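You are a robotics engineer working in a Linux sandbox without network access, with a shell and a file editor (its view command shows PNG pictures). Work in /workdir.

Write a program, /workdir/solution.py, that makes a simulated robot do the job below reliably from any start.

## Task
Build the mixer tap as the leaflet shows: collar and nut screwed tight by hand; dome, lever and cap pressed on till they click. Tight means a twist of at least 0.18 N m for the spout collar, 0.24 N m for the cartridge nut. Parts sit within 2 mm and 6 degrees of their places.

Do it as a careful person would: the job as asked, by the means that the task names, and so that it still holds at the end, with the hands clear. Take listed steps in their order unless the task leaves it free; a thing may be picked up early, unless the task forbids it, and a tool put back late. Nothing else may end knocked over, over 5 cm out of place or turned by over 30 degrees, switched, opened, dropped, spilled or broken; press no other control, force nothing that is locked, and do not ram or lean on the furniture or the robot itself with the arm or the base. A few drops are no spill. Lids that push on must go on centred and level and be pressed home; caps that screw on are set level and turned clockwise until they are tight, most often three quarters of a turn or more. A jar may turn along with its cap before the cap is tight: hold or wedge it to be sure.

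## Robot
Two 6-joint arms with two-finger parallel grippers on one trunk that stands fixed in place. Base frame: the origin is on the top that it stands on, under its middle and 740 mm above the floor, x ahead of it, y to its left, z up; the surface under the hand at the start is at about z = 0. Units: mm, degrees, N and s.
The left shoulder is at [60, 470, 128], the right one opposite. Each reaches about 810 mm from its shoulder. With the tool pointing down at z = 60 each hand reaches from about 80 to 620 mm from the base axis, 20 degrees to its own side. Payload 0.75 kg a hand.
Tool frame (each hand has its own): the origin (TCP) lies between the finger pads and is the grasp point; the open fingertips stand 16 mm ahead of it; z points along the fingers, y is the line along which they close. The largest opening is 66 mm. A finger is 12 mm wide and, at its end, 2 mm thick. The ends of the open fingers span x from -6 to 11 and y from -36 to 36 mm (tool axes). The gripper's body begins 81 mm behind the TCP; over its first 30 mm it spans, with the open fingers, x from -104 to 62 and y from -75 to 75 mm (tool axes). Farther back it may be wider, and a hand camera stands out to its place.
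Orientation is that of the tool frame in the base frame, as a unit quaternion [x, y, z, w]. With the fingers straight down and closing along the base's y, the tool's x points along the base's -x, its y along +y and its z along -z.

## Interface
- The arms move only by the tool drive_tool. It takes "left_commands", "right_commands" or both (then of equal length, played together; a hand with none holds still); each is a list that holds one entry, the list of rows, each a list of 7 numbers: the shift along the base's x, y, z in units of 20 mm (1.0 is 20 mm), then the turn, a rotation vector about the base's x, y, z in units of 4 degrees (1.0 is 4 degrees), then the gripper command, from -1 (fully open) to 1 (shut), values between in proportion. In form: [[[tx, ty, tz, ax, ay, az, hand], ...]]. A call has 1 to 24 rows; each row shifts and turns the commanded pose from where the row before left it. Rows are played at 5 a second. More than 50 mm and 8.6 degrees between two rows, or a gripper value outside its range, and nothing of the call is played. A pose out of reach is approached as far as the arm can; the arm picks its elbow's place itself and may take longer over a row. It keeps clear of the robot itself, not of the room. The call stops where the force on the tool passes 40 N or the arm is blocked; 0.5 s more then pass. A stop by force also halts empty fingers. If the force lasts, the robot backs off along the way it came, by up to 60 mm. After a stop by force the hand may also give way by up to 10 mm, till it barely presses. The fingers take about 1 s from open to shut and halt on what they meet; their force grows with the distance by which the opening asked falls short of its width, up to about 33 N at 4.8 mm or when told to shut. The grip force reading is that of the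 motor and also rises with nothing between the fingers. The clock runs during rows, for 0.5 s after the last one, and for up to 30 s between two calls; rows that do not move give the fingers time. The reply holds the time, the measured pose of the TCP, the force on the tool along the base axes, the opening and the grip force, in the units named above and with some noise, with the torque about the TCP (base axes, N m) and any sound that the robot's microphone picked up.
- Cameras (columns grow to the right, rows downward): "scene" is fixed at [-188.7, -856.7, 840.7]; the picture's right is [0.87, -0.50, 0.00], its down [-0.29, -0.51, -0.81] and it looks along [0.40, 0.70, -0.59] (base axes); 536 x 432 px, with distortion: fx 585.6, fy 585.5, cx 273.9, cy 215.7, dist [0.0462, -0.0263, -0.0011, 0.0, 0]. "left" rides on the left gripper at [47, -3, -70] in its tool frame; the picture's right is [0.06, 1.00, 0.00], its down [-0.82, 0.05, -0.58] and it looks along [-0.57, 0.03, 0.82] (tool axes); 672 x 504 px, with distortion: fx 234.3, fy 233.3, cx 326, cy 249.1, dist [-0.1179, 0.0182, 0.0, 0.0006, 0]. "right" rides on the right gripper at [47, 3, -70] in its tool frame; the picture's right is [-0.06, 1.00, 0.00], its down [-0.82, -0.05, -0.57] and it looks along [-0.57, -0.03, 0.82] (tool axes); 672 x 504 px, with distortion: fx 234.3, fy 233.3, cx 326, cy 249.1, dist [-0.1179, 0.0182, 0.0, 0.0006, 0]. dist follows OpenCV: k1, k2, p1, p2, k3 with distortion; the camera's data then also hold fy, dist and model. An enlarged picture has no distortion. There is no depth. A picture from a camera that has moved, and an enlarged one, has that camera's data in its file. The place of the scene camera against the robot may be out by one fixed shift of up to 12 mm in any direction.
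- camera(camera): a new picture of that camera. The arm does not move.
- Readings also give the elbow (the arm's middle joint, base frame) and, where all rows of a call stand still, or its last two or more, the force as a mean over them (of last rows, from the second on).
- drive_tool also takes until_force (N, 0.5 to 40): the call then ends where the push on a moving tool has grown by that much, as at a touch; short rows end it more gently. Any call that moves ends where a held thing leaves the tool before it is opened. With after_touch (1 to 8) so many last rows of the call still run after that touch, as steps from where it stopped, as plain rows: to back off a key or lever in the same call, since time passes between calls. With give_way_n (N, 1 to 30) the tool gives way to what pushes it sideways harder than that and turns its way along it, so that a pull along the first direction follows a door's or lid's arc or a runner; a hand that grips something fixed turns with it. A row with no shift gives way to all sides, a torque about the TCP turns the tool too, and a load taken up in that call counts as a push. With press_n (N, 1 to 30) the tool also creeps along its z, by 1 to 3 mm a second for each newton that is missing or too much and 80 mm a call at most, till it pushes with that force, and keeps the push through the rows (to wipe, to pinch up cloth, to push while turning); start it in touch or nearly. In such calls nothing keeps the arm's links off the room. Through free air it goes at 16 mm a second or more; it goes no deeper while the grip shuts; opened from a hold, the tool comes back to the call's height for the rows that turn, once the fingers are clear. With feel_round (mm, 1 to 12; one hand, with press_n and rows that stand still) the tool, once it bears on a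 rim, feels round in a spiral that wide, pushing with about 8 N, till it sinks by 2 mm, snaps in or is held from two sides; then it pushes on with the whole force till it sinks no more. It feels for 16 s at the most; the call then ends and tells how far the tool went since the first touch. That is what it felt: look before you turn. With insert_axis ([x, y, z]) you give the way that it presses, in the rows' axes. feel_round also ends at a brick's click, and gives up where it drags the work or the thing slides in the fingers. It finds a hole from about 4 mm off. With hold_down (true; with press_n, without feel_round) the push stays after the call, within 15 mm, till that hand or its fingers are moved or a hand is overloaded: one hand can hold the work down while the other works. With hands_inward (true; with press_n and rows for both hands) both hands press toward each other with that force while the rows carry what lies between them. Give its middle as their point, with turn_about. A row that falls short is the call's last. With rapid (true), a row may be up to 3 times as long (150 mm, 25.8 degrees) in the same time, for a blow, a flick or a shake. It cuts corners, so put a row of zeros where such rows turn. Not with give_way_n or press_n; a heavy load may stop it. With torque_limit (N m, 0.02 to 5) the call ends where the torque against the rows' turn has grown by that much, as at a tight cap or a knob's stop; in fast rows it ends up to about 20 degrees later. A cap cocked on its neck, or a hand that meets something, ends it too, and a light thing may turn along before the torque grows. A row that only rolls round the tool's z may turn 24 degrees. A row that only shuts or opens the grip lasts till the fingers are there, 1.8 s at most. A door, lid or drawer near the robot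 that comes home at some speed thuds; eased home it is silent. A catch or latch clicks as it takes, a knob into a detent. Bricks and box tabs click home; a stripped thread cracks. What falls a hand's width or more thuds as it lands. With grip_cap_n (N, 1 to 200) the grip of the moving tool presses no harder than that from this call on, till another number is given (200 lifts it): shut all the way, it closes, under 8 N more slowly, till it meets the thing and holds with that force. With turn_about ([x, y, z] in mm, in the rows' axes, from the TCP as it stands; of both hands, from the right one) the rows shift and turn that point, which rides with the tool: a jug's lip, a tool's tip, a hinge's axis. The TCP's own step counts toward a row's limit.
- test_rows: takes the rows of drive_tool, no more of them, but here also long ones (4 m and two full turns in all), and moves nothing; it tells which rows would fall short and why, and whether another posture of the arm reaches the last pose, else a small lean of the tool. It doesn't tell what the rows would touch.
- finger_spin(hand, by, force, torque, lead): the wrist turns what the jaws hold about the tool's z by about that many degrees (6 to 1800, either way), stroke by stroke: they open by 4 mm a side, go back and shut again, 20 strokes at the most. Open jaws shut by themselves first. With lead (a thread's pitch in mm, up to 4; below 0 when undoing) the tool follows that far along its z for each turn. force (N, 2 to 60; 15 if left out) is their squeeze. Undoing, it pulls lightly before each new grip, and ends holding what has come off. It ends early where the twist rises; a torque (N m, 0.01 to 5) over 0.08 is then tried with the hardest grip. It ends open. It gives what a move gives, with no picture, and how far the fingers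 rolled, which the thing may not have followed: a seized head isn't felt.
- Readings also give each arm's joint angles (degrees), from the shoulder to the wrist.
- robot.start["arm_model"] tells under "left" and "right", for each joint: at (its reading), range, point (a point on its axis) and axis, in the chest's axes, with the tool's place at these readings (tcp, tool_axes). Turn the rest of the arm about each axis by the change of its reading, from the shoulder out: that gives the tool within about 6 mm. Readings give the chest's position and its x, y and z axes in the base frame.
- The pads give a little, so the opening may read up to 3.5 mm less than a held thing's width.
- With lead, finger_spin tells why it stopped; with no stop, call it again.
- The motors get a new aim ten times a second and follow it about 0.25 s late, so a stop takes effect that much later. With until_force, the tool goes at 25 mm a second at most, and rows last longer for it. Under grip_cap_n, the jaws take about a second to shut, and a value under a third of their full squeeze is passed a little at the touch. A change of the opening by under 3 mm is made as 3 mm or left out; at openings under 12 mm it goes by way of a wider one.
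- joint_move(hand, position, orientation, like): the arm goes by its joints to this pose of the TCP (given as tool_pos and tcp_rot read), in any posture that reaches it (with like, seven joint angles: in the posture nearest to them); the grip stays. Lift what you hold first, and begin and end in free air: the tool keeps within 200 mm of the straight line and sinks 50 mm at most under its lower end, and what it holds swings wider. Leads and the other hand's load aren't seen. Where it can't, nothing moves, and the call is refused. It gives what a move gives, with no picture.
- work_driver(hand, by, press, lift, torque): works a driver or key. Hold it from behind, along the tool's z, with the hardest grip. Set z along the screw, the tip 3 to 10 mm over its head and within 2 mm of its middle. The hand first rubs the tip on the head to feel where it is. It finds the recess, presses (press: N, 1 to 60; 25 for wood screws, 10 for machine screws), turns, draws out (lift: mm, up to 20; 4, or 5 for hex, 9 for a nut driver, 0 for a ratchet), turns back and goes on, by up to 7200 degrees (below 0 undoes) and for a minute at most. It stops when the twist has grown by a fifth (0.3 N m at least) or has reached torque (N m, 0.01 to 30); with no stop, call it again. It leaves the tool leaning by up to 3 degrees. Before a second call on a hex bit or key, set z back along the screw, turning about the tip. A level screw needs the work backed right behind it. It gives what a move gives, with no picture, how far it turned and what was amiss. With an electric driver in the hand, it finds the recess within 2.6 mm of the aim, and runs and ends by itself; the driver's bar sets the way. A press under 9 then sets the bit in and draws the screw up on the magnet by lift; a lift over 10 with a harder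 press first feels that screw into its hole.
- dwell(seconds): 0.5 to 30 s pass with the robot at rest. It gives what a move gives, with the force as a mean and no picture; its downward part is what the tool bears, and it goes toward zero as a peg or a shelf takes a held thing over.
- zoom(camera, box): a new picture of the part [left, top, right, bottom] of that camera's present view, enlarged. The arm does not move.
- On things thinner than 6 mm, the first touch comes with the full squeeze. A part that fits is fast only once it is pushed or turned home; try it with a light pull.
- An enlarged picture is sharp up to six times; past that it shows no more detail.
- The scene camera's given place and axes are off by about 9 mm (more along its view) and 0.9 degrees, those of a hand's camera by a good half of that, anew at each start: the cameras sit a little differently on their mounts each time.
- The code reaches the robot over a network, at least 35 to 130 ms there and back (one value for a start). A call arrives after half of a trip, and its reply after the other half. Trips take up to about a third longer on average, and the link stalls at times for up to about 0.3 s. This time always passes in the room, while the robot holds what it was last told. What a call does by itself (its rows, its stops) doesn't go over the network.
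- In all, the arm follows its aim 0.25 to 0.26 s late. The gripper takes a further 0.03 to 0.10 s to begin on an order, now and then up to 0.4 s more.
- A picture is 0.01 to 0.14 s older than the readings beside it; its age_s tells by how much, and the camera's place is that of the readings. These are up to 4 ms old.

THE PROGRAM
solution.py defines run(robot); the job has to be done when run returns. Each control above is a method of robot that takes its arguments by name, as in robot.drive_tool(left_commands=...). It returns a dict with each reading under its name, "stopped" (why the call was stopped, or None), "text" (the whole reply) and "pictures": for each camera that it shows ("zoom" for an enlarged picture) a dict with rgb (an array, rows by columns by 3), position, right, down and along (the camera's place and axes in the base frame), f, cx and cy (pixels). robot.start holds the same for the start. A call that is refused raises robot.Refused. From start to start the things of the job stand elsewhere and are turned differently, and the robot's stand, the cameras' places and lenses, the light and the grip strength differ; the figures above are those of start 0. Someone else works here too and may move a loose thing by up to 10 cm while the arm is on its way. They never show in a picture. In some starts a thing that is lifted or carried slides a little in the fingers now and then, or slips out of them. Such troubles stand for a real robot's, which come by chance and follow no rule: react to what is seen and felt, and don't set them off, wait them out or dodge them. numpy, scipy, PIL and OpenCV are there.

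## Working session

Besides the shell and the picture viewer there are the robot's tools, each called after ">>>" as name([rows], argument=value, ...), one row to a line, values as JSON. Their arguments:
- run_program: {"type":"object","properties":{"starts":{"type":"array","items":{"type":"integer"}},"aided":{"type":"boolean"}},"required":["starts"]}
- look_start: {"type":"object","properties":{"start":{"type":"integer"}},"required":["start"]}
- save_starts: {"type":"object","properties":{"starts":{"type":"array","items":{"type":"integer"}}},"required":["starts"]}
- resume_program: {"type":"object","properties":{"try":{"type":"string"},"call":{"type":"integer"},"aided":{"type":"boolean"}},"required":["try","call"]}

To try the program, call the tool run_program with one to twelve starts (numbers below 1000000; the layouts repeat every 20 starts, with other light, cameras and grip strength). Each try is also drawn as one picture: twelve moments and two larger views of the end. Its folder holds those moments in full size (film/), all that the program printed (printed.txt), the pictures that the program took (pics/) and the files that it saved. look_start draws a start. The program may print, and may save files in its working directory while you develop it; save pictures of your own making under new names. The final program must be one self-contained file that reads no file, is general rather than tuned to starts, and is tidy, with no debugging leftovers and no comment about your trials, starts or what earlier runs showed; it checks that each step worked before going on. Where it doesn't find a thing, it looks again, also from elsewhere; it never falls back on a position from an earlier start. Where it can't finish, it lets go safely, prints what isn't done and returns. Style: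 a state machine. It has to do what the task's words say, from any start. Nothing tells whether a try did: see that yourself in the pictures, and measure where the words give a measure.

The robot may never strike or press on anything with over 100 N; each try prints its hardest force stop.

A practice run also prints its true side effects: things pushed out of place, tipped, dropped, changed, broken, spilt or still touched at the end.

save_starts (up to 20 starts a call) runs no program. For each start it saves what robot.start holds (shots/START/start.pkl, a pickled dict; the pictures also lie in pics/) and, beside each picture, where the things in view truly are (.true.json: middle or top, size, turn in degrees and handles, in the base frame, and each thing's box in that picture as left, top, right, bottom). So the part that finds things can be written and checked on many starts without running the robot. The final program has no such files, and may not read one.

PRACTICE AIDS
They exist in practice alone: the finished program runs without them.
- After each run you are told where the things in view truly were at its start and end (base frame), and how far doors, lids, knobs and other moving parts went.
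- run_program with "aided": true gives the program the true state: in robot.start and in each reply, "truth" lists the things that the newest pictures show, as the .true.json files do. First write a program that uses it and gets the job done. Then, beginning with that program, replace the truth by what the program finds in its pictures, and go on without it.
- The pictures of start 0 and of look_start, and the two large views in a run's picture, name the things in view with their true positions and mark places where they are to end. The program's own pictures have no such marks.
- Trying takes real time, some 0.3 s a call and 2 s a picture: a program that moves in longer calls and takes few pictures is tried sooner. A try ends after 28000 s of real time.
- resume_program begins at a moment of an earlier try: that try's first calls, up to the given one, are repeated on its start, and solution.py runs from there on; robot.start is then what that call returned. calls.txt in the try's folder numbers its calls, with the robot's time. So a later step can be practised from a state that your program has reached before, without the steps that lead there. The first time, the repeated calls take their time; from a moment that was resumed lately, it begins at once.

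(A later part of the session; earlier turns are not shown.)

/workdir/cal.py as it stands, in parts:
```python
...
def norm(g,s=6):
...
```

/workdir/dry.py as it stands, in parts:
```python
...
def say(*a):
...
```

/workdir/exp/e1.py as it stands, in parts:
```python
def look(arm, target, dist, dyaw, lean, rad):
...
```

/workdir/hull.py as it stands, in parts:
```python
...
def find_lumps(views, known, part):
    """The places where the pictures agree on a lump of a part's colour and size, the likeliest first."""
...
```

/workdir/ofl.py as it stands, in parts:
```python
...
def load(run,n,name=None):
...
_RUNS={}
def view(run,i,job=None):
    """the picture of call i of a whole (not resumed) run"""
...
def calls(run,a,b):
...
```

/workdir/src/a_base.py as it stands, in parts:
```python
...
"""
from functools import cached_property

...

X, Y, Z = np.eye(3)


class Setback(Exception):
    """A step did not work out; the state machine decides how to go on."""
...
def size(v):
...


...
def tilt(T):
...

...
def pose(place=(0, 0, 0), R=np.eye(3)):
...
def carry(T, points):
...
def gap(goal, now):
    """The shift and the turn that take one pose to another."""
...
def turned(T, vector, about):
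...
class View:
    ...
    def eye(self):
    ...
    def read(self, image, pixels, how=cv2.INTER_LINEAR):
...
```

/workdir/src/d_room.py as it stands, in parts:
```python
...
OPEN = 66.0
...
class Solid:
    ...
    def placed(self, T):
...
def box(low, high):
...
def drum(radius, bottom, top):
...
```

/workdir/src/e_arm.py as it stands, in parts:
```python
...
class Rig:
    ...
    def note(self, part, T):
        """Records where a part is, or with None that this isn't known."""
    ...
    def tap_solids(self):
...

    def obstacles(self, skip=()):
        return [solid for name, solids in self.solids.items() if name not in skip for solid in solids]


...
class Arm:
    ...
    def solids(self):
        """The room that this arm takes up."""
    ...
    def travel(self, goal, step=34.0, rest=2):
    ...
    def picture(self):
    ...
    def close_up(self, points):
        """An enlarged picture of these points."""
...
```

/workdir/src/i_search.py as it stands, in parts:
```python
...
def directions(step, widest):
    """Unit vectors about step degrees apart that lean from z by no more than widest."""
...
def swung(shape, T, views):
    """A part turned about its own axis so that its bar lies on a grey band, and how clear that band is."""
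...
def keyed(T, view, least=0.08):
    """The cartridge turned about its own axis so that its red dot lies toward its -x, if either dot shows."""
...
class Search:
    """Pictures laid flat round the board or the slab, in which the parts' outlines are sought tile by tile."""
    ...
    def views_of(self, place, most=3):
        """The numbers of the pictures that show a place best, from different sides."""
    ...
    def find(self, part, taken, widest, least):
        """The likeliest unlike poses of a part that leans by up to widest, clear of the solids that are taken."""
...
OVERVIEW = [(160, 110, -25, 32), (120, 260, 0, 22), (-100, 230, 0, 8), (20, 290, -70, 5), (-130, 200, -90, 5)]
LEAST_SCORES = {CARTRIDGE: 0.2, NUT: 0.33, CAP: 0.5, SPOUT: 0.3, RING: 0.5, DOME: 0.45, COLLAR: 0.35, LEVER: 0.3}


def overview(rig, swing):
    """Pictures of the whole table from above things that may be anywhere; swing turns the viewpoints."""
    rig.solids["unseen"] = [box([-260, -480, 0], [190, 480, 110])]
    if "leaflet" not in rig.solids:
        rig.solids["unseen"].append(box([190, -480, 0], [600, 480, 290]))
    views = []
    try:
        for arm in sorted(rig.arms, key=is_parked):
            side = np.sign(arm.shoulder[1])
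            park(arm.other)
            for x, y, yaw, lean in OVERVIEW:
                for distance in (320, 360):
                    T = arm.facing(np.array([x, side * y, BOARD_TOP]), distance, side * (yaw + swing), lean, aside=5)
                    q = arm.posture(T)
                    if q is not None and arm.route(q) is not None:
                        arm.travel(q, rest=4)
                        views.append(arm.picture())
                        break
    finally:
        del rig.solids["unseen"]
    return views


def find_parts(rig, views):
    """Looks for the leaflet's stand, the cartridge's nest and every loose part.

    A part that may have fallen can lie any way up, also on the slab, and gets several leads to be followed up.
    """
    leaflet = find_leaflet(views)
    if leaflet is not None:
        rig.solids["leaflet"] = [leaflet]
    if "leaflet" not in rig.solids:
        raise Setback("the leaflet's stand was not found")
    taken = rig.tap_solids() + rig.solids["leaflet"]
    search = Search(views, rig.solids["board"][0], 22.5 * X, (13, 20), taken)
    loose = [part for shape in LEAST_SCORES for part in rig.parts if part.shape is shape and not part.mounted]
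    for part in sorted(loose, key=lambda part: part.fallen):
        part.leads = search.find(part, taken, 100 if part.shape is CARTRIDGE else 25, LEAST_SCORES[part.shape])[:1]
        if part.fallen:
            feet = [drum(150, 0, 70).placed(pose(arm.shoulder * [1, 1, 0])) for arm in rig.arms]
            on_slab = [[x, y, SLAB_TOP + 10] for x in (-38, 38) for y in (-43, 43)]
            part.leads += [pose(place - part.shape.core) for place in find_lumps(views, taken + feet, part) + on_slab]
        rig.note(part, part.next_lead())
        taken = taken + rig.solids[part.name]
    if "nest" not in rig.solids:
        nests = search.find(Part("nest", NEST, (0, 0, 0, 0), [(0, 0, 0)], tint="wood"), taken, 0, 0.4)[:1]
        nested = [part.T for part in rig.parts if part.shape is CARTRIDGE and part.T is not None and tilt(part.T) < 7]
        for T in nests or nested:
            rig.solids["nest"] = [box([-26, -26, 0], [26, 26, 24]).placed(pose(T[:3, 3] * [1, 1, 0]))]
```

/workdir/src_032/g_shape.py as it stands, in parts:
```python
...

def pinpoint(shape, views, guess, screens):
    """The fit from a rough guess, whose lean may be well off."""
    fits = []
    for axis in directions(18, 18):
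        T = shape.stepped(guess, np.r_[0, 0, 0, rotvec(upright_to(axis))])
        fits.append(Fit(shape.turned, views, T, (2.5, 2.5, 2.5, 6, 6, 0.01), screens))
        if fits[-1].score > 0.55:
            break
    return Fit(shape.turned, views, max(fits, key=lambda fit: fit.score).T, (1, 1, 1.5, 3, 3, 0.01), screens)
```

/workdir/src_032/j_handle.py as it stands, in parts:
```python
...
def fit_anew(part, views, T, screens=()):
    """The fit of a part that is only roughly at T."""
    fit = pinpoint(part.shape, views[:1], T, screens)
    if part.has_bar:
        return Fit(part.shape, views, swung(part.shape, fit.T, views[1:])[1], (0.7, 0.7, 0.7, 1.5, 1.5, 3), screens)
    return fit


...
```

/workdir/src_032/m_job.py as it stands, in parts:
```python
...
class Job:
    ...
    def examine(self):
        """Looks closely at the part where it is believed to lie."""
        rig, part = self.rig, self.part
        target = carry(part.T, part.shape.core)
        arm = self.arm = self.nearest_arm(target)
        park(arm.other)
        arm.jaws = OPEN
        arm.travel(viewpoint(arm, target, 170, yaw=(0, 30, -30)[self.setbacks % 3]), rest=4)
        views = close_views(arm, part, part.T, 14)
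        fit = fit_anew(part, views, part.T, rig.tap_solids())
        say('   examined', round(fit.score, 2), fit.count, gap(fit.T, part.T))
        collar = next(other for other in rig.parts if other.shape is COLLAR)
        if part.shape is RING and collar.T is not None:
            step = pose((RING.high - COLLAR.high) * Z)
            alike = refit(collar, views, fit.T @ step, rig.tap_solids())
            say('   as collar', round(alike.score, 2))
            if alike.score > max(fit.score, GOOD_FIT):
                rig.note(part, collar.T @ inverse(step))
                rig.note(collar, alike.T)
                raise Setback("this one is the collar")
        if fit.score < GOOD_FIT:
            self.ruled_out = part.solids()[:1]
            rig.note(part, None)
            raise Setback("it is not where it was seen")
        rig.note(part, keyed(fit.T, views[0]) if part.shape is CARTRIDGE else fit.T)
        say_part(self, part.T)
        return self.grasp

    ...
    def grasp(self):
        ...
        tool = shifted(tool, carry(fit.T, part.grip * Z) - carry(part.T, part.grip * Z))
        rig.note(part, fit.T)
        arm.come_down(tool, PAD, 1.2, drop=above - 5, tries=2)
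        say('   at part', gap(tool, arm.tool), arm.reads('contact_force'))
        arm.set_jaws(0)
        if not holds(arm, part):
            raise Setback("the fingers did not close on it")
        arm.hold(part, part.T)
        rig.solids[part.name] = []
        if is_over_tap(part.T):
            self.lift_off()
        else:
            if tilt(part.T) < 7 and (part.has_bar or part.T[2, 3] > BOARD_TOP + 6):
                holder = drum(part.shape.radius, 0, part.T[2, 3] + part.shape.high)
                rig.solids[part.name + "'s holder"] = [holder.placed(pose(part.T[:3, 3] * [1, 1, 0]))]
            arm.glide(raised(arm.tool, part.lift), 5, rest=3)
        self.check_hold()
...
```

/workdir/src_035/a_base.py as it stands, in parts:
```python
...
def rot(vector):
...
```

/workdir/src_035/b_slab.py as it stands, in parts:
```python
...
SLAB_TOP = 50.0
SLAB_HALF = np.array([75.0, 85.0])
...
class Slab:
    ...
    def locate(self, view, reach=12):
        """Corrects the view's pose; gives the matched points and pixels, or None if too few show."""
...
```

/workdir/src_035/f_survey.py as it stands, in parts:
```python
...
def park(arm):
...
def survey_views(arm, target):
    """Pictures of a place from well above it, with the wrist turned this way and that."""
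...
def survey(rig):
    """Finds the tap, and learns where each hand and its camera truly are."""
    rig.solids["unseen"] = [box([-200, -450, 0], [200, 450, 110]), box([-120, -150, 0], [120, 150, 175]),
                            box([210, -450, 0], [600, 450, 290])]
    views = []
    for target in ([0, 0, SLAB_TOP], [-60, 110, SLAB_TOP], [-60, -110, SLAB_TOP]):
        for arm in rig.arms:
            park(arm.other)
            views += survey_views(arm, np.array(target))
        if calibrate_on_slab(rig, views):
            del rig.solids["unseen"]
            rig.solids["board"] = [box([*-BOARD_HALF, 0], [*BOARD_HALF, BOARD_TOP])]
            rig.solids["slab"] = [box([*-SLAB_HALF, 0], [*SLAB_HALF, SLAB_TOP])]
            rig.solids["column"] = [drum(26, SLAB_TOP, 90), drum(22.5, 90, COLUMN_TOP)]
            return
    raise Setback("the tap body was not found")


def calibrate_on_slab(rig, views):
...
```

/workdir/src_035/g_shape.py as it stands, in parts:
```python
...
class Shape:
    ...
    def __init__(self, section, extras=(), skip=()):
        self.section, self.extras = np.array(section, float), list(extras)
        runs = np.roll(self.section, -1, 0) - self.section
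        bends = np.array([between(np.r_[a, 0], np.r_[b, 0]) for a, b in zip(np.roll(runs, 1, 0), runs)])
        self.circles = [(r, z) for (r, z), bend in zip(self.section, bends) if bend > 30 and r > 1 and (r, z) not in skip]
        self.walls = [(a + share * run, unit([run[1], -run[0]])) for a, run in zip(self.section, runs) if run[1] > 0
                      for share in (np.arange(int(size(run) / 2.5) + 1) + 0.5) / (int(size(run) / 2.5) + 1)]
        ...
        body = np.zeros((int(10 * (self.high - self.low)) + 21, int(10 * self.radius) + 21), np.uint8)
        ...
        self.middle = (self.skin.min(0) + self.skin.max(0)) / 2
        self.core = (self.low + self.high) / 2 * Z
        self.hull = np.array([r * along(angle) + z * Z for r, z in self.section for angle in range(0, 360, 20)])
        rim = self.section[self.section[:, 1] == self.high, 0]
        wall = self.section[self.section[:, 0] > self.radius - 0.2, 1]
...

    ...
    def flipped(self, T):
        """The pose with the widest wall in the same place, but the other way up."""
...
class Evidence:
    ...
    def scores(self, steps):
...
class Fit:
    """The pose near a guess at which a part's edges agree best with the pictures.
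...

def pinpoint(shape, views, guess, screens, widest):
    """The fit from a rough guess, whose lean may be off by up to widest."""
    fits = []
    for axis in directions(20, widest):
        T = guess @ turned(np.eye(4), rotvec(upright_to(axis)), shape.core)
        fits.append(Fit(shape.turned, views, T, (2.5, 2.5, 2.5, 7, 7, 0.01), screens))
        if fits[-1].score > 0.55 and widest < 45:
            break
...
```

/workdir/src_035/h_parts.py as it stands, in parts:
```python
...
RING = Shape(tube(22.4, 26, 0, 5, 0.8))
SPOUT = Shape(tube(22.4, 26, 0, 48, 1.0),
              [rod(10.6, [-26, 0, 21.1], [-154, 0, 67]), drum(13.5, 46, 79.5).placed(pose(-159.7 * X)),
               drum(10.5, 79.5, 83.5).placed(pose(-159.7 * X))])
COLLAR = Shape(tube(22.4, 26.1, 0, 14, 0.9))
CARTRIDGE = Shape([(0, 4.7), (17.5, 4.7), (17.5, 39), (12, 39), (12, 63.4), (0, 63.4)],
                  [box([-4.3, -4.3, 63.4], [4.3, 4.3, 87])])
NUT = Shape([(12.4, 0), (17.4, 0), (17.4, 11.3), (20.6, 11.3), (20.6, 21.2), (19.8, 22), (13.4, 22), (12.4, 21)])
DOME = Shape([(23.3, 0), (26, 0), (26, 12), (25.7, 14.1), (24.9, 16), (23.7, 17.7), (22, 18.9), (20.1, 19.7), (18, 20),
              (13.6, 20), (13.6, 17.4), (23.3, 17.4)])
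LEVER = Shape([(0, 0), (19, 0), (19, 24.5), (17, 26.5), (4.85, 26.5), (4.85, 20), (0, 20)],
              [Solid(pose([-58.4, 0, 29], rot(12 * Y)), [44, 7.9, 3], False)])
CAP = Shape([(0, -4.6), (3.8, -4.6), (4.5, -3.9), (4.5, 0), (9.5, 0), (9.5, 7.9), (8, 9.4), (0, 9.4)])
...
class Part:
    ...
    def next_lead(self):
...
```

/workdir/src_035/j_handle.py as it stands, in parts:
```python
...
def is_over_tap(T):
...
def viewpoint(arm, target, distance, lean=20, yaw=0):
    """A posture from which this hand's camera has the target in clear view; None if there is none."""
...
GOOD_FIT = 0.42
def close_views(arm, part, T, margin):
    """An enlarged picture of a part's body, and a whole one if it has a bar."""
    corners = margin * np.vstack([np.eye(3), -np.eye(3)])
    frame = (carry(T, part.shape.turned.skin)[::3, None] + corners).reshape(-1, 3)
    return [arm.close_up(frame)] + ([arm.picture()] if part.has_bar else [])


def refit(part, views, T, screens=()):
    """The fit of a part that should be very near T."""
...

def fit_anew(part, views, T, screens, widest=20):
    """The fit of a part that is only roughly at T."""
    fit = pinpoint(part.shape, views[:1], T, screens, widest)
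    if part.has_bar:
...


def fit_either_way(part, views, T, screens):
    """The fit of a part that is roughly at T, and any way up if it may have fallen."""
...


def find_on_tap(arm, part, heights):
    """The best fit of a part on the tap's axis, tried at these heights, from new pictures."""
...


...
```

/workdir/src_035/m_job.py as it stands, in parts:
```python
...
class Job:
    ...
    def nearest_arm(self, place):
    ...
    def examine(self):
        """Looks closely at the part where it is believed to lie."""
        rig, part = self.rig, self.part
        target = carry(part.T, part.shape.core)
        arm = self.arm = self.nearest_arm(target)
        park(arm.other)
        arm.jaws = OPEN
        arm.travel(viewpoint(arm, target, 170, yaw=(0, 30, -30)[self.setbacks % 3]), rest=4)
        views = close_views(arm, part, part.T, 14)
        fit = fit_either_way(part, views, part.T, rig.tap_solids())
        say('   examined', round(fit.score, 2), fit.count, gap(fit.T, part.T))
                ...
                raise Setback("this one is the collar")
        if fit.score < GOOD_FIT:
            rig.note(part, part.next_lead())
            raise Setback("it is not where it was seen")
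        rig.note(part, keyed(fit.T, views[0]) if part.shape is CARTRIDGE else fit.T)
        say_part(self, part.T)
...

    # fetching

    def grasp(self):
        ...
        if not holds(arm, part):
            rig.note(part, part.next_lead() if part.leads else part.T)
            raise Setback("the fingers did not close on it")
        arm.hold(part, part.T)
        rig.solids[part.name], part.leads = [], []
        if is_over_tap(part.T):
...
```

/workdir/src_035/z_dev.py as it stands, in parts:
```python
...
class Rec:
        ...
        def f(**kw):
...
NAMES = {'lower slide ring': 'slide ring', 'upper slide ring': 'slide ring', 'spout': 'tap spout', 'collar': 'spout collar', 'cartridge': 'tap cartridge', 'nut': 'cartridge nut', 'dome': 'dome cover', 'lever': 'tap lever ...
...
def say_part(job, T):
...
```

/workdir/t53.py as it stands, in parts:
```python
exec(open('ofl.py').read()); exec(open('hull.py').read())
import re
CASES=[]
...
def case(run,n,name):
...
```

```bash
cd /workdir; cat > t54.py <<'EOF'
"""regression of the first scan against the truth: t54.py RUN..."""
import resource
exec(open('ofl.py').read()); say=print if os.environ.get('V') else lambda *a:None
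for run in sys.argv[1:]:
    _RUNS.clear()
    cks=pickle.load(open(f'runs/{run}/ck.pkl','rb')); n=[k for k in cks if k[1]=='scan'][0][0]; m=[k for k in cks if k[1]=='examine'][0][0]; del cks
    job,st=load(run,n,'scan'); rig=job.rig
    views=[view(run,i,job) for i in calls(run,n,m)]
    seen=[t for _,_,r in _RUNS[run][1][:m] for t in r.get('truth') or []]; b=[t for t in seen if t['name']=='tap body'][0]; R=rot((b['yaw']+90)*Z)
    for v in views: v.screens=[]
    t0=time.process_time(); find_parts(rig,views); out=[]
    for p in rig.parts:
        if p.T is None: out.append(p.name[:6]+' NONE'); continue
        c=carry(p.T,p.shape.middle-{'cartridge':2.35}.get(p.name,0)*Z); f=lambda t:R.T@(np.array(t['centre'])-[*b['centre'][:2],0])-c
        t=min((t for t in seen if t['name']==NAMES[p.name]),key=lambda t:size(f(t)))
        if size(f(t))>5 or abs(t['tilt']-tilt(p.T))>10: out.append(f"{p.name[:6]} d{f(t).round()} tilt {tilt(p.T):.0f}/{t['tilt']}")
    print(run,out,round(time.process_time()-t0),'s',resource.getrusage(0).ru_maxrss//1024,'MB',flush=True)
EOF
export OMP_NUM_THREADS=1 OPENBLAS_NUM_THREADS=1; (python t54.py 031_start112 031_start119 032_start104  > /tmp/a.txt 2>&1 &) ; V=1 python t54.py 031_start107 031_start110 2>&1 | cut -c1-200; sleep 40; cat /tmp/a.txt; grep -h "as collar\|this one is" runs/031_start1{07,10}/log.txt
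```

```text
    runners cartridge [(0.31, [215.0, -35.0, 34.0], 63), (0.2, [188.0, -17.0, 35.0], 63), (0.17, [185.0, -53.0, 43.0], 38)]
    runners nut [(0.61, [20.0, -151.0, 23.0], 0), (0.25, [-34.0, -167.0, 26.0], 13), (0.18, [-34.0, -169.0, 29.0], 25)]
    runners cap [(0.89, [-41.0, -250.0, 27.0], 0), (0.4, [121.0, -271.0, 20.0], 13), (0.37, [94.0, -260.0, 27.0], 0)]
    runners spout [(0.67, [47.0, 169.0, 54.0], 0), (0.23, [45.0, 183.0, 86.0], 25), (0.18, [-147.0, 163.0, 54.0], 0)]
    runners lower slide ring [(0.9, [103.0, 271.0, 20.0], 13), (0.86, [-158.0, 236.0, 20.0], 13), (0.85, [10.0, 269.0, 27.0], 0)]
    runners upper slide ring [(0.86, [-158.0, 236.0, 20.0], 13), (0.85, [10.0, 269.0, 27.0], 0), (0.71, [-158.0, 236.0, 25.0], 25)]
    runners dome [(0.64, [167.0, -146.0, 20.0], 25), (0.53, [10.0, 266.0, 32.0], 25), (0.51, [14.0, 274.0, 27.0], 13)]
    runners collar [(0.87, [11.0, 269.0, 19.0], 0), (0.39, [-29.0, -158.0, 19.0], 0), (0.31, [125.0, -266.0, 24.0], 13)]
    runners lever [(0.73, [78.0, -260.0, 33.0], 0), (0.15, [194.0, -181.0, 15.0], 13), (0.11, [187.0, -124.0, 20.0], 13)]
    runners nest [(0.5, [-29.0, -160.0, 18.0], 0), (0.19, [137.0, -382.0, 16.0], 0), (0.18, [-143.0, 194.0, 16.0], 0)]
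031_start107 ['lower  d[-3. -1.  7.] tilt 13/0', 'upper  d[168.  34.   7.] tilt 13/0', 'collar d[-169.  -33.   -0.] tilt 0/0'] 46 s 260 MB
    runners cartridge [(0.47, [-31.0, -160.0, 57.0], 0), (0.18, [-29.0, -163.0, 55.0], 38), (0.15, [-24.0, -187.0, 40.0], 75)]
    runners nut [(0.55, [157.0, -110.0, 23.0], 0), (0.16, [226.0, -412.0, 11.0], 0), (0.13, [230.0, -376.0, 11.0], 0)]
    runners cap [(0.96, [-41.0, -250.0, 27.0], 0), (0.42, [38.0, -260.0, 27.0], 0), (0.39, [91.0, -260.0, 27.0], 0)]
    runners spout [(0.84, [47.0, 169.0, 54.0], 0), (0.3, [42.0, 183.0, 86.0], 25), (0.18, [13.0, 196.0, 54.0], 0)]
    runners lower slide ring [(1.03, [100.0, 271.0, 27.0], 0), (0.92, [-148.0, 215.0, 20.0], 13), (0.88, [11.0, 271.0, 20.0], 13)]
    runners upper slide ring [(0.92, [-148.0, 215.0, 20.0], 13), (0.88, [11.0, 271.0, 20.0], 13), (0.69, [10.0, 271.0, 25.0], 25)]
    runners dome [(0.71, [139.0, -2.0, 22.0], 0), (0.52, [14.0, 274.0, 27.0], 13), (0.48, [127.0, -260.0, 22.0], 0)]
    runners collar [(0.88, [11.0, 271.0, 19.0], 0), (0.32, [125.0, -266.0, 24.0], 13), (0.25, [-1.0, 269.0, 41.0], 25)]
    runners lever [(0.87, [78.0, -260.0, 33.0], 0), (0.09, [213.0, 203.0, 19.0], 13), (0.06, [-240.0, 403.0, 25.0], 25)]
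    runners nest [(0.29, [181.0, -145.0, 4.0], 0), (0.26, [184.0, -97.0, 4.0], 0), (0.18, [142.0, -382.0, 16.0], 0)]
031_start110 ['upper  d[158.  55.   7.] tilt 13/0', 'collar d[-159.  -56.   -0.] tilt 0/0'] 42 s 274 MB
031_start112 ['lower  d[-3. -1.  7.] tilt 13/0', 'dome d[ 4.  1. -4.] tilt 0/19'] 44 s 258 MB
031_start119 ['lower  d[-3. -1.  7.] tilt 13/0'] 43 s 268 MB
   as collar 0.45
   as collar 0.47
   as collar 0.5
   as collar 0.5
```

```bash
cd /workdir; sed -n '/def _slide/,/^OVERVIEW/p' src_032/i_search.py; sed -n '/^def find_parts/,$p' src_032/i_search.py
```

```text
    def _slide(self, part, T, index, span):
        """How well an outline and a grey top agree with one picture, for each shift over a square."""
        eye, shape = self.views[index].eye, part.shape.turned
        points, normals = shape.sketch(carry(inverse(T), eye))
        normals, greyness = normals @ T[:3, :3].T, (part.tint == "grey" and T[2, 2] > 0.7) / len(shape.face)
        weights = np.r_[np.exp(-2j * np.arctan2(normals[:, 1], normals[:, 0])) / len(points),
                        np.repeat([greyness, -greyness], len(shape.face))]
        layers = 1 * (np.arange(len(weights)) >= len(points))
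        points = carry(T, np.vstack([points, shape.face, shape.halo]))
        i, j = self._windows(eye + (points - eye) * ((self.LEVEL - eye[2]) / (points[:, 2:] - eye[2])), span)
        windows = sliding_window_view(self.fields[index], (span, span), (1, 2))[layers, i, j]
        return np.tensordot(weights.astype(np.complex64), windows, 1).real

    def _in_tile(self, part, middle, chosen, axes):
        """The best score of a part's turned body in one tile, and its pose; it should rest on something."""
        best, margin, lifts, shape = (-1.0, None), 10, np.arange(-12.0, 15, 2.0), part.shape
        for axis in axes:
            R = upright_to(axis)
            T = pose(middle * [1, 1, 0] - R @ shape.core, R)
            T = raised(T, BOARD_TOP - carry(T, shape.hull)[:, 2].min())
            feet = carry(T, shape.hull)
            feet = feet[feet[:, 2] < 2 * BOARD_TOP]
            ground = sliding_window_view(self.ground, (self.TILE, self.TILE))[tuple(self._windows(feet, self.TILE))]
            afloat = lifts[:, None, None] - (ground - feet[:, 2, None, None]).max(0)
            afloat = np.minimum(np.abs(afloat), np.abs(afloat - part.stand * (axis[2] > 0.99) * (ground.min(0) > 0)))
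            total = -0.03 * np.clip(afloat - 1, 0, 8) - 0.002 * min(25, between(axis, Z))
            for index in chosen:
                ray = carry(T, shape.core) - self.views[index].eye
                cells = np.clip(np.round(np.outer(lifts, ray[:2] / -ray[2]) / self.CELL), -margin, margin).astype(int)
                slid = sliding_window_view(self._slide(part, T, index, self.TILE + 2 * margin), total.shape[1:])
                total += slid[cells[:, 0] + margin, cells[:, 1] + margin] / len(chosen)
            if total.max() > best[0]:
                k, *cell = np.unravel_index(total.argmax(), total.shape)
                best = total.max(), shifted(T, np.r_[(np.array(cell) - self.TILE // 2) * self.CELL, lifts[k]])
        return best

    def find(self, part, taken, widest):
        """The best score and pose for a part that leans by up to widest, clear of the solids that are taken."""
        tinted = {"blue": self.warmth < -0.4, "brass": self.warmth > 0.75}.get(part.tint, self.ground > -1)
        tiles = [tile for tile in self.tiles if len(tile[1]) > 1 and self._round(tinted, tile[0]).mean() > 0.03]
        for step, most in ((45, 16), (12.5, 5)):
            found = [(*self._in_tile(part, *tile, directions(step, widest)), tile) for tile in tiles]
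            found = [one for one in found if clearance(carry(one[1], part.shape.core), taken) > 0.5 * part.shape.radius]
            found = sorted(found, key=lambda one: -one[0])[:most]
            tiles = [tile for _, _, tile in found]
        found = [(score, T) for score, T, _ in found]
        if part.has_bar:
            swings = [swung(part.shape, T, [self.views[k] for k in self.views_of(T[:3, 3], 4)]) for _, T in found]
            found = [(score + 2 * merit - 0.3, T) for (score, _), (merit, T) in zip(found, swings)]
        say('    runners', part.name, [(round(float(a), 2), U[:3, 3].round().tolist()) for a, U in sorted(found, key=lambda one: -one[0])[:3]])
        return max(found, key=lambda one: one[0], default=(0.0, None))


OVERVIEW = [(160, 110, -25, 32), (120, 260, 0, 22), (-100, 230, 0, 8), (20, 290, -70, 5), (-130, 200, -90, 5)]
def find_parts(rig, views, fallen, ruled_out):
    """Looks for the leaflet's stand, the cartridge's nest and every loose part.

    The part that is named as fallen may lie any way up, and is not within the solids that are ruled out.
    """
    leaflet = find_leaflet(views)
    if leaflet is not None:
        rig.solids["leaflet"] = [leaflet]
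    if "leaflet" not in rig.solids:
        raise Setback("the leaflet's stand was not found")
    taken = rig.tap_solids()
    search = Search(views, rig.solids["board"][0], taken + rig.solids["leaflet"])
    for shape, least in LEAST_SCORES.items():
        for part in rig.parts:
            if part.shape is shape and not part.mounted:
                widest = 180 if part is fallen else 100 if shape is CARTRIDGE else 25
                score, T = search.find(part, taken + (ruled_out if part is fallen else []), widest)
                rig.note(part, T if score > least else None)
                taken = taken + rig.solids[part.name]
    if "nest" not in rig.solids:
        score, T = search.find(Part("nest", NEST, (0, 0, 0, 0), [(0, 0, 0)], tint="wood"), taken, 0)
        nested = [part.T for part in rig.parts if part.shape is CARTRIDGE and part.T is not None and tilt(part.T) < 7]
        for T in [T] if score > 0.4 else nested:
            rig.solids["nest"] = [box([-26, -26, 0], [26, 26, 24]).placed(pose(T[:3, 3] * [1, 1, 0]))]
```

```bash
cd /workdir; grep -n "face\b\|halo" src_032/g_shape.py; for r in runs/03[12]_*; do echo $r $(grep -m1 "runners lower" $r/log.txt | cut -c30-) $(grep -m1 "runners collar" $r/log.txt | cut -c20-50) $(grep -c "this one is" $r/log.txt); done | cut -c1-200
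```

```text
25:        self.face, self.halo = (np.array([r * along(angle) + self.high * Z for angle in range(0, 360, 20)])
runs/031_start100 [(0.9, [99.0, 270.0, 24.0]), (0.86, [9.0, 270.0, 24.0]), (0.83, [100.0, 269.0, 24.0])] [(0.81, [-108.0, 239.0, 12.0]), 0
runs/031_start102 [(0.94, [99.0, 270.0, 24.0]), (0.86, [9.0, 269.0, 24.0]), (0.85, [99.0, 269.0, 24.0])] [(0.63, [-162.0, 218.0, 11.0]), 0
runs/031_start104 [(1.03, [99.0, 270.0, 24.0]), (0.99, [9.0, 270.0, 24.0]), (0.92, [9.0, 269.0, 24.0])] [(0.73, [-176.0, 225.0, 12.0]), 0
runs/031_start105 [(1.11, [100.0, 270.0, 24.0]), (1.05, [10.0, 270.0, 24.0]), (1.0, [100.0, 269.0, 24.0])] [(0.86, [-200.0, 135.0, 0.0]), 0
runs/031_start107 [(0.92, [99.0, 270.0, 24.0]), (0.87, [9.0, 270.0, 24.0]), (0.85, [-158.0, 237.0, 18.0])] [(0.91, [-158.0, 237.0, 12.0]), 0
runs/031_start108 [(1.0, [100.0, 270.0, 24.0]), (0.94, [100.0, 269.0, 24.0]), (0.89, [10.0, 270.0, 24.0])] [(0.74, [-177.0, 216.0, 11.0]), 0
runs/031_start110 [(1.07, [99.0, 270.0, 24.0]), (0.96, [9.0, 269.0, 24.0]), (0.94, [99.0, 269.0, 24.0])] [(0.93, [-148.0, 215.0, 12.0]), 0
runs/031_start111 [(0.97, [104.0, 270.0, 18.0]), (0.93, [9.0, 270.0, 24.0]), (0.88, [9.0, 269.0, 24.0])] [(0.84, [-86.0, 273.0, 12.0]), 0
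runs/031_start112 [(0.9, [99.0, 270.0, 24.0]), (0.85, [9.0, 270.0, 24.0]), (0.82, [99.0, 269.0, 24.0])] [(0.53, [-164.0, 164.0, 11.0]), 0
runs/031_start113 [(1.0, [98.0, 270.0, 24.0]), (0.99, [8.0, 270.0, 24.0]), (0.91, [8.0, 269.0, 24.0])] [(0.74, [-167.0, 246.0, 11.0]), 0
runs/031_start117 [(1.0, [99.0, 270.0, 24.0]), (0.9, [9.0, 269.0, 24.0]), (0.9, [100.0, 269.0, 24.0])] [(0.67, [-179.0, 193.0, 10.0]), 0
runs/031_start119 [(1.07, [100.0, 270.0, 24.0]), (1.01, [9.0, 270.0, 24.0]), (0.99, [-102.0, 263.0, 22.0])] [(0.99, [-102.0, 263.0, 12.0]), 0
runs/032_start101 [(1.0, [100.0, 270.0, 24.0]), (0.91, [100.0, 269.0, 24.0]), (0.89, [10.0, 269.0, 24.0])] [(0.89, [-94.0, 257.0, 12.0]), 0
runs/032_start103 [(0.97, [100.0, 270.0, 24.0]), (0.85, [100.0, 269.0, 24.0]), (0.83, [10.0, 269.0, 24.0])] [(0.84, [-110.0, 243.0, 12.0]), 0
runs/032_start104 [(1.01, [104.0, 270.0, 18.0]), (0.94, [9.0, 269.0, 24.0]), (0.91, [100.0, 269.0, 24.0])] [(0.73, [-176.0, 225.0, 12.0]), 0
runs/032_start105 [(1.11, [100.0, 270.0, 24.0]), (1.08, [100.0, 269.0, 24.0]), (1.06, [10.0, 270.0, 24.0])] [(0.85, [-200.0, 137.0, 0.0]), 0
runs/032_start106 [(1.03, [99.0, 270.0, 24.0]), (0.92, [9.0, 269.0, 24.0]), (0.9, [99.0, 269.0, 24.0])] [(0.71, [-167.0, 233.0, 11.0]), 0
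runs/032_start109 [(0.98, [99.0, 270.0, 24.0]), (0.92, [100.0, 269.0, 24.0]), (0.88, [9.0, 270.0, 24.0])] [(0.71, [-168.0, 221.0, 11.0]), 0
runs/032_start114 [(0.96, [99.0, 270.0, 24.0]), (0.89, [100.0, 269.0, 24.0]), (0.88, [9.0, 269.0, 24.0])] [(0.85, [-195.0, 173.0, 0.0]), 0
runs/032_start115 [(0.95, [99.0, 270.0, 24.0]), (0.88, [9.0, 269.0, 24.0]), (0.86, [99.0, 269.0, 24.0])] [(0.86, [-144.0, 152.0, 12.0]), 0
runs/032_start116 [(1.06, [99.0, 270.0, 24.0]), (0.95, [9.0, 269.0, 24.0]), (0.93, [10.0, 270.0, 24.0])] [(0.92, [-100.0, 209.0, 12.0]), 0
runs/032_start117 [(1.01, [99.0, 270.0, 24.0]), (0.9, [9.0, 269.0, 24.0]), (0.89, [100.0, 269.0, 24.0])] [(0.65, [-179.0, 193.0, 10.0]), 0
runs/032_start118 [(1.02, [99.0, 270.0, 24.0]), (0.91, [9.0, 270.0, 24.0]), (0.9, [100.0, 269.0, 24.0])] [(0.86, [-111.0, 204.0, 12.0]), 0
runs/032_start128 [(0.97, [99.0, 270.0, 24.0]), (0.86, [99.0, 269.0, 24.0]), (0.85, [9.0, 270.0, 24.0])] [(0.71, [-177.0, 216.0, 11.0]), 0
```

```bash
cd /workdir; cat > /tmp/edit3.py <<'EOF'
p='/workdir/src/i_search.py'; s=open(p).read()
s=s.replace('''LEAST_SCORES = {CARTRIDGE: 0.2, NUT: 0.33, CAP: 0.5, SPOUT: 0.3, RING: 0.5, DOME: 0.45, COLLAR: 0.35, LEVER: 0.3}
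''','''SOUGHT = {CARTRIDGE: (100, 0.2), NUT: (25, 0.33), CAP: (25, 0.5), SPOUT: (25, 0.3), RING: (0, 0.5), DOME: (25, 0.45),
          COLLAR: (25, 0.35), LEVER: (25, 0.3)}     # the widest lean and the least score
''')
s=s.replace("for shape in LEAST_SCORES for part","for shape in SOUGHT for part")
s=s.replace('''        part.leads = search.find(part, taken, 100 if part.shape is CARTRIDGE else 25, LEAST_SCORES[part.shape])[:1]
''','''        widest, least = SOUGHT[part.shape]
        part.leads = search.find(part, taken, max(widest, 50 * part.fallen), least)[:1]
''')
open(p,'w').write(s)

p='/workdir/src/g_shape.py'; s=open(p).read()
s=s.replace('''def pinpoint(shape, views, guess, screens, widest):
    """The fit from a rough guess, whose lean may be off by up to widest."""
    fits = []
    for axis in directions(20, widest):''','''def pinpoint(shape, views, guess, screens):
    """The fit of a turned body from a rough guess."""
    fits = []
    for axis in directions(20, 20):''')
s=s.replace("if fits[-1].score > 0.55 and widest < 45:","if fits[-1].score > 0.55:")
s=s.replace('''        self.core = (self.low + self.high) / 2 * Z
''','''        self.core = (self.low + self.high) / 2 * Z
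        self.reach = np.linalg.norm(self.skin - self.core, axis=1).max()
''')
open(p,'w').write(s)

p='/workdir/src/j_handle.py'; s=open(p).read()
s=s.replace('''def fit_anew(part, views, T, screens, widest=20):''','''def fit_anew(part, views, T, screens):''').replace("pinpoint(part.shape, views[:1], T, screens, widest)","pinpoint(part.shape, views[:1], T, screens)")
a=s.index('def fit_either_way'); b=s.index('def find_on_tap')
s=s[:a]+'''def fit_from_sides(part, looks, T, screens):
    """The fit of a part that is roughly at T to looks from several sides, each an enlarged and a whole picture.

    It gives the pose as the last look has it, and the mean of the looks' scores.
    """
    closes, wholes = zip(*looks)
    T = Fit(part.shape.turned, closes, T, (2.5, 2.5, 2.5, 7, 7, 0.01), screens).T
    if part.has_bar:
        T = swung(part.shape, T, wholes)[1]
    fits = [refit(part, look[:1 + part.has_bar], T, screens) for look in looks]
    say('    sides', carry(T, part.shape.core).round(), round(tilt(T)), [(round(fit.score, 2), fit.count) for fit in fits])
    fits[-1].score = sum(fit.score * fit.count for fit in fits) / (sum(fit.count for fit in fits) + 30)
    return fits[-1]


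def fit_any_way_up(rig, part, looks, T):
    """The best fit of a part that lies somewhere near T, any way up."""
    place, screens, guesses = carry(T, part.shape.core), rig.tap_solids(), [T]
    support = rig.solids["slab" if all(np.abs(place[:2]) < SLAB_HALF) else "board"][0]
    if not is_over_tap(T):
        search = Search([whole for _, whole in looks], support, place, (2, 2))
        guesses += search.find(part, [solid for solid in screens if solid is not support], 180, -1)
    best = max((fit_from_sides(part, looks, guess, screens) for guess in guesses), key=lambda fit: fit.score)
    return max(best, fit_from_sides(part, looks, part.shape.flipped(best.T), screens), key=lambda fit: fit.score)


'''+s[b:]
open(p,'w').write(s)

p='/workdir/src/m_job.py'; s=open(p).read()
s=s.replace('''        rig, part = self.rig, self.part
        target = carry(part.T, part.shape.core)
''','''        rig, part = self.rig, self.part
        if part.fallen:
            return self.locate
        target = carry(part.T, part.shape.core)
''')
s=s.replace("fit = fit_either_way(part, views, part.T, rig.tap_solids())","fit = fit_anew(part, views, part.T, rig.tap_solids())")
s=s.replace('''        if fit.score < GOOD_FIT:
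            rig.note(part, part.next_lead())
            raise Setback("it is not where it was seen")
''','''        if fit.score < GOOD_FIT:
            rig.note(part, None)
            raise Setback("it is not where it was seen")
''')
s=s.replace('''    # fetching
''','''    def locate(self):
        """Looks from three sides at a place where a fallen part may be, and works out how it lies there."""
        rig, part, T = self.rig, self.part, self.part.T
        target, looks = carry(T, part.shape.core), []
        arm = self.arm = self.nearest_arm(target)
        rig.note(part, part.next_lead())
        with rig.wary_of(drum(part.shape.reach + 20, 0, target[2] + min(60, part.shape.reach)).placed(pose(target * [1, 1, 0]))):
            park(arm.other)
            arm.jaws = OPEN
            for yaw in (-60, 60, 0):
                arm.travel(viewpoint(arm, target, 170, yaw=yaw), rest=4)
                looks.append([arm.close_up(target + (size([part.shape.radius, part.shape.core[2]]) + 25) * SIX_WAYS), arm.picture()])
        fit = fit_any_way_up(rig, part, looks, T)
        say('   located', round(fit.score, 2), gap(fit.T, T))
        if fit.score < GOOD_FIT:
            raise Setback("it is not here")
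        rig.note(part, keyed(fit.T, looks[-1][0]) if part.shape is CARTRIDGE else fit.T)
        part.leads = []
        say_part(self, part.T)
        return self.grasp

    # fetching
''')
s=s.replace('''            rig.note(part, part.next_lead() if part.leads else part.T)
''','')
s=s.replace("rig.solids[part.name], part.leads = [], []","rig.solids[part.name] = []")
open(p,'w').write(s)

p='/workdir/src/e_arm.py'; s=open(p).read()
s=s.replace('''    def obstacles(self, skip=()):''','''    @contextmanager
    def wary_of(self, *solids):
        """Keeps the hands for a while out of room where there may be things that have not been seen."""
        self.solids["unseen"] = list(solids)
        try:
            yield
        finally:
            del self.solids["unseen"]

    def obstacles(self, skip=()):''')
open(p,'w').write(s)
p='/workdir/src/a_base.py'; s=open(p).read()
s=s.replace('from functools','from contextlib import contextmanager\nfrom functools').replace("X, Y, Z = np.eye(3)\n","X, Y, Z = np.eye(3)\nSIX_WAYS = np.array([X, Y, Z, -X, -Y, -Z])\n")
open(p,'w').write(s)
p='/workdir/src/j_handle.py'; s=open(p).read()
s=s.replace('''    corners = margin * np.vstack([np.eye(3), -np.eye(3)])
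    frame = (carry(T, part.shape.turned.skin)[::3, None] + corners).reshape(-1, 3)''','''    frame = (carry(T, part.shape.turned.skin)[::3, None] + margin * SIX_WAYS).reshape(-1, 3)''')
open(p,'w').write(s)
p='/workdir/src/i_search.py'; s=open(p).read()
s=s.replace('''    rig.solids["unseen"] = [box([-260, -480, 0], [190, 480, 110])]
    if "leaflet" not in rig.solids:
        rig.solids["unseen"].append(box([190, -480, 0], [600, 480, 290]))
    views = []
    try:
''','''    views, leaflet = [], rig.solids.get("leaflet", [box([190, -480, 0], [600, 480, 290])])
    with rig.wary_of(box([-260, -480, 0], [190, 480, 110]), *leaflet):
''').replace('''    finally:
        del rig.solids["unseen"]
''','')
open(p,'w').write(s)
p='/workdir/src/f_survey.py'; s=open(p).read()
a=s.index('    rig.solids["unseen"] = [box([-200'); b=s.index('            rig.solids["board"] =')
s=s[:a]+'''    unseen = box([-200, -450, 0], [200, 450, 110]), box([-120, -150, 0], [120, 150, 175]), box([210, -450, 0], [600, 450, 290])
    views = []
    for target in ([0, 0, SLAB_TOP], [-60, 110, SLAB_TOP], [-60, -110, SLAB_TOP]):
        with rig.wary_of(*unseen):
            for arm in rig.arms:
                park(arm.other)
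                views += survey_views(arm, np.array(target))
        if calibrate_on_slab(rig, views):
'''+s[b:]
open(p,'w').write(s)
EOF
python /tmp/edit3.py; cat t44.py; cat dry.py | head -60
```

```text
"""dev: planning for fallen parts"""
exec(open('ofl.py').read())
def chain(job,T,label):
    rig,part=job.rig,job.part; out=[]; t=time.time()
    T=raised(T,BOARD_TOP-carry(T,part.shape.hull)[:,2].min())
    for k in range(3):
        rig.note(part,T); plan=None
        for part.grip,part.width,part.opening in part.holds:
            plan=plan_grasp(rig,part,T); direct=plan is not None
            plan=plan or plan_shift(rig,part)
            if plan: break
        if not plan: out.append('NO GRASP'); break
        arm,tool=plan; held=inverse(tool)@T; out.append(f"{arm.hand[0]}{hand_yaw(tool):.0f}/{between(tool[:3,2],-Z):.0f} J6={arm.posture(tool)[5]:.0f}")
        if direct: out.append(f'TAP c{setting_turn(arm,part,held)[0]:.1f}'); break
        rig.solids[part.name]=[]; ways=laying_ways(arm,part,held,resting_places(rig,part),12); new=next(one for one in leaflet_parts() if one.name==part.name)
        c,tl=next(((c,tl) for c,tl in ways if plan_grasp(rig,new,tl@held) is not None),ways[0]); T=tl@held
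        out.append(f"LAY c{c:.1f} {T[:2,3].round()} tilt{tilt(T):.0f}")
    print(label,' -> '.join(out),f'{time.time()-t:.0f}s',flush=True)
if sys.argv[1]=='a':
    job,st=load('032_start115',328,'grasp'); chain(job,job.part.T,'cart115')
    job,st=load('032_start104',652,'grasp')
    for xy in ((-145,-276),(40,-230)): chain(job,pose([*xy,0],rot(180*X)),'cap down')
    for yaw in (0,90,180): chain(job,pose([-40,-300,0],rot(yaw*Z)@rot(46*Y)),f'cap tilted {yaw}')
    cks=pickle.load(open('runs/032_start101/ck.pkl','rb'))
    for name in ('nut','dome'):
        k=[k for k in cks if k[1]=='grasp' and leaflet_parts()[pickle.loads(cks[k])['part']].name==name][0]; job,st=load('032_start101',*k); chain(job,pose(job.part.T[:3,3],rot(180*X)),name+' down')
else:
    cks=pickle.load(open('runs/032_start101/ck.pkl','rb'))
    k=[k for k in cks if k[1]=='grasp' and leaflet_parts()[pickle.loads(cks[k])['part']].name=='spout'][0]
    for side in (90,-90):
      for yaw in (0,50):
        job,st=load('032_start101',*k); chain(job,pose([100,170,0],rot(yaw*Z)@rot(side*X)),f'spout {side} {yaw}')
    k=[k for k in cks if k[1]=='grasp' and leaflet_parts()[pickle.loads(cks[k])['part']].name=='lever'][0]
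    for lab,R in (('side',rot(90*X)),('side-',rot(-90*X)),('down',rot(7*Y)@rot(180*X)),('tilted',rot(-22*Y))):
      for yaw in (0,120):
        job,st=load('032_start101',*k); chain(job,pose([60,-230,0],rot(yaw*Z)@R),f'lever {lab} {yaw}')
"""dev: kinematic dry run of the whole job on a layout; perception is faked from runs 027/028"""
import os
os.chdir('/tmp'); exec(open('/workdir/data.py').read()); exec(open('/workdir/src/z_dev.py').read()); os.chdir('/workdir')
class Dry:
    class Refused(Exception): pass
    def __init__(s,start): s.start=start; s.log=[('',{},{})]; s.time=0; s.n0=0
    def drive_tool(s,**kw):
        rig=s.job.rig; s.r=dict(rig.reading); s.r['stopped']=None; s.r['text']=''
        for arm in rig.arms:
            rows=kw.get(arm.hand+'_commands')
            if rows:
                s.time+=len(rows[0])/5+.5; q=arm.q; c=arm.chain.joints(arm.aim,q); c=wrap(c+[0,0,0,180,-2*c[4],180] if c[4]<0 else c)
                for _ in range(4): q=q+c-arm.command(q)
                T=arm.chain.tool(q); h=arm.hand; j=np.zeros(7); j[JOINTS]=q
                s.r[h+'_joint angles']=list(j); s.r[h+'_tool_pos']=list(T[:3,3]); s.r[h+'_opening']=arm.jaws or s.job.part.width-1
                if arm.jaws==s.job.part.tip_gap: s.r['text']='snap'
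        s.r['time_s']=round(s.time); s.log.append(('',{},{})); return s.r
class F:
    def __init__(s,shape,views,guess,*a,**k): s.T=guess; s.score=.6; s.count=100
def pic(arm,*a): return None
Fit=F; Arm.picture=pic; Arm.close_up=pic; checkpoint=lambda *a:None; follow_tap=lambda *a:pose(); truth=lambda *a:0; keyed=lambda T,v,l=0:T; fit_anew=lambda part,views,T,s=():F(0,0,T); say_part=lambda *a:None
def _t(s,stroke): s.turn_to(-stroke,12); out.append(f'half{s.half} w{s.part.wound:.0f}'); return True
Winder.tighten=_t
_fot=find_on_tap
def find_on_tap(arm,part,h):
    f=_fot(arm,part,h)
    if part.shape is CARTRIDGE and not getattr(part,'k',0): f.T=part.T if abs(wrap(heading(part.T[:3,0])+90))>2 else f.T; part.k=1
    return f
_k=Winder.key
def _key(s):
    try: _k(s)
    except Setback as e: out.append(str(e)[:8]+str(round(heading(s.part.T[:3,0]))))
Winder.key=_key
_rv=Job.review
def review(s):
    r=_rv(s); sp=s.rig.parts[1]; sp.T=sp.at(96,-7); straighten(s.arm,sp); out.append('straightened'); return r
Job.review=review
_ov=overview
def overview(rig,sw):
    v=_ov(rig,sw); out.append(f'views{len(v)}'); return v
def say(*a):
    t=' '.join(map(str,a))
    if VERB: print(t)
    if a[0]=='   plan': out.append(f'{job.part.name[:4]} {a[1][0]}{a[3]}/{a[5]}'+(f'^{a[7][2]-job.part.grip:.0f}' if a[7][2]-job.part.grip>.1 else ''))
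    if a[0]=='   setting': out.append(f'c{a[1]}')
    if a[0]=='   place': out.append(f'LAY{a[1][:2].round()}')
VERB=sys.argv[1]=='-v'
for s in map(int,sys.argv[1+VERB:]):
    L=layout(s); prep(L); d=pickle.load(open(L['dir']+'/ck_seen.pkl','rb')); robot=Dry(d['start']); job=robot.job=Job(robot); rig=job.rig; rig.reading=d['reading']; out=[]; t0=time.time()
    rig.solids={k:[Solid(*x) for x in v] for k,v in d['solids'].items()}
    for a,x in zip(rig.arms,d['arms']): a.__dict__.update(x); a.sure_of_aim=True
    def find_parts(rig,*a):
        rig.solids['leaflet']=[find_leaflet(L['over'])]; c=pickle.load(open(f'/tmp/cand{s}.pkl','rb')); P=pickle.load(open(f'/tmp/pin{s}.pkl','rb'))
        rig.solids['nest']=[box([-56,-186,0],[-4,-134,24])]
        for p in rig.parts:
            T=P.get(p.name,c[p.name][1]); t=thing(L,p.name)[0]
            if p.shape is RING or p.shape is CAP: T=pose([*T[:2,3],24.5])
            if p.name=='spout': T=pose([120,T[1,3],12.6],rot(-1.7*Y))
            if p.name=='lever' or p.name=='cartridge' and tilt(T)<20: T=T@pose(R=rot(wrap(t['yaw']+90*(p.name=='lever')-heading(T[:3,0]))*Z))
            rig.note(p,T)
```

```bash
cd /workdir; sed -i "s/^exec(open('ofl.py').read()); exec(open('hull.py').read())/exec(open('ofl.py').read())/" t53.py; cat > t55.py <<'EOF'
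"""fit_any_way_up on overview pictures"""
import sys; args=sys.argv[1:]; __name__='x'; exec(open('t53.py').read()); say=print if len(args)>1 else lambda *a:None
for k in eval(args[0]):
    if k>=len(CASES): break
    job,part,views,known,tr=case(*CASES[k]); t0=time.process_time(); rig=job.rig
    if tr is None or tr[0][2]<0: continue
    P=min(find_lumps(views,known,part),key=lambda p:size((p-tr[0])[:2]))
    S=Search(views,rig.solids['board'][0],P,(1,1),rig.tap_solids()); looks=[[views[i]]*2 for i in S.views_of(P)]
    if len(looks)<2: print(k,'few views'); continue
    f=fit_any_way_up(rig,part,looks,pose(P-part.shape.core))
    print(k,CASES[k][0],part.name[:6],'true',tr[0],tr[1],'found',round(f.score,2),(carry(f.T,part.shape.middle)-tr[0]).round(),round(tilt(f.T)),round(time.process_time()-t0),'s',flush=True)
EOF
export OMP_NUM_THREADS=1 OPENBLAS_NUM_THREADS=1; (timeout 570 python t55.py "range(1,40,2)" > /tmp/a.txt 2>&1 &) ; timeout 570 python t55.py "range(0,40,2)" 2>&1 | cut -c1-200; cat /tmp/a.txt
```

```text
0 034_start200 cap true [  36. -127.   20.] 41 found 0.44 [ 3.  3. -1.] 39 20 s
2 034_start200 lever true [  26. -136.   26.] 14 found 0.37 [32. 20. -1.] 66 65 s
4 034_start201 lever true [  47. -218.   23.] 22 found 0.37 [-77.  47. -40.] 98 70 s
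6 035_start202 collar true [-183.  214.   13.] 14 found 0.5 [-0.  0. -0.] 163 66 s
8 035_start202 nut true [  49. -198.   23.] 0 found 0.51 [-1.  0. -1.] 2 51 s
10 035_start203 collar true [-72. 131.  19.] 0 found 0.46 [ 0.  1. -3.] 179 71 s
12 035_start205 dome true [  21. -126.   22.] 0 found 0.42 [ 3. -3.  0.] 5 40 s
14 035_start205 collar true [-200.  108.    7.] 0 found 0.49 [-2. -1. -6.] 179 79 s
1 034_start200 dome true [ 139. -187.   22.] 0 found 0.5 [ 0.  0. -2.] 1 40 s
3 034_start201 spout true [ 26. 224.  32.] 90 found 0.35 [-25. -34.  10.] 76 139 s
5 034_start201 cap true [ -32. -196.   19.] 0 found 0.49 [-0.  1. -1.] 15 28 s
7 035_start202 lever true [ 100. -182.   27.] 90 found 0.38 [ 56. -35. -18.] 96 72 s
9 035_start203 cap true [  93. -158.   19.] 180 found 0.53 [ 1.  0. -3.] 19 30 s
11 few views
13 035_start205 cartri true [176. -84.  17.] 90 found 0.45 [-0. -1. -0.] 91 37 s
15 035_start206 cartri true [ -36. -141.   42.] 73 found 0.49 [-0.  3. -0.] 73 50 s
17 035_start206 cap true [ -26. -233.   19.] 180 found 0.49 [ 2. -0. -1.] 34 31 s
19 035_start208 lever true [  15. -122.   31.] 166 found 0.39 [ 0.  4. -3.] 92 71 s
21 035_start209 cartri true [  92. -230.   38.] 75 found 0.52 [ 2. -1.  0.] 78 35 s
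```

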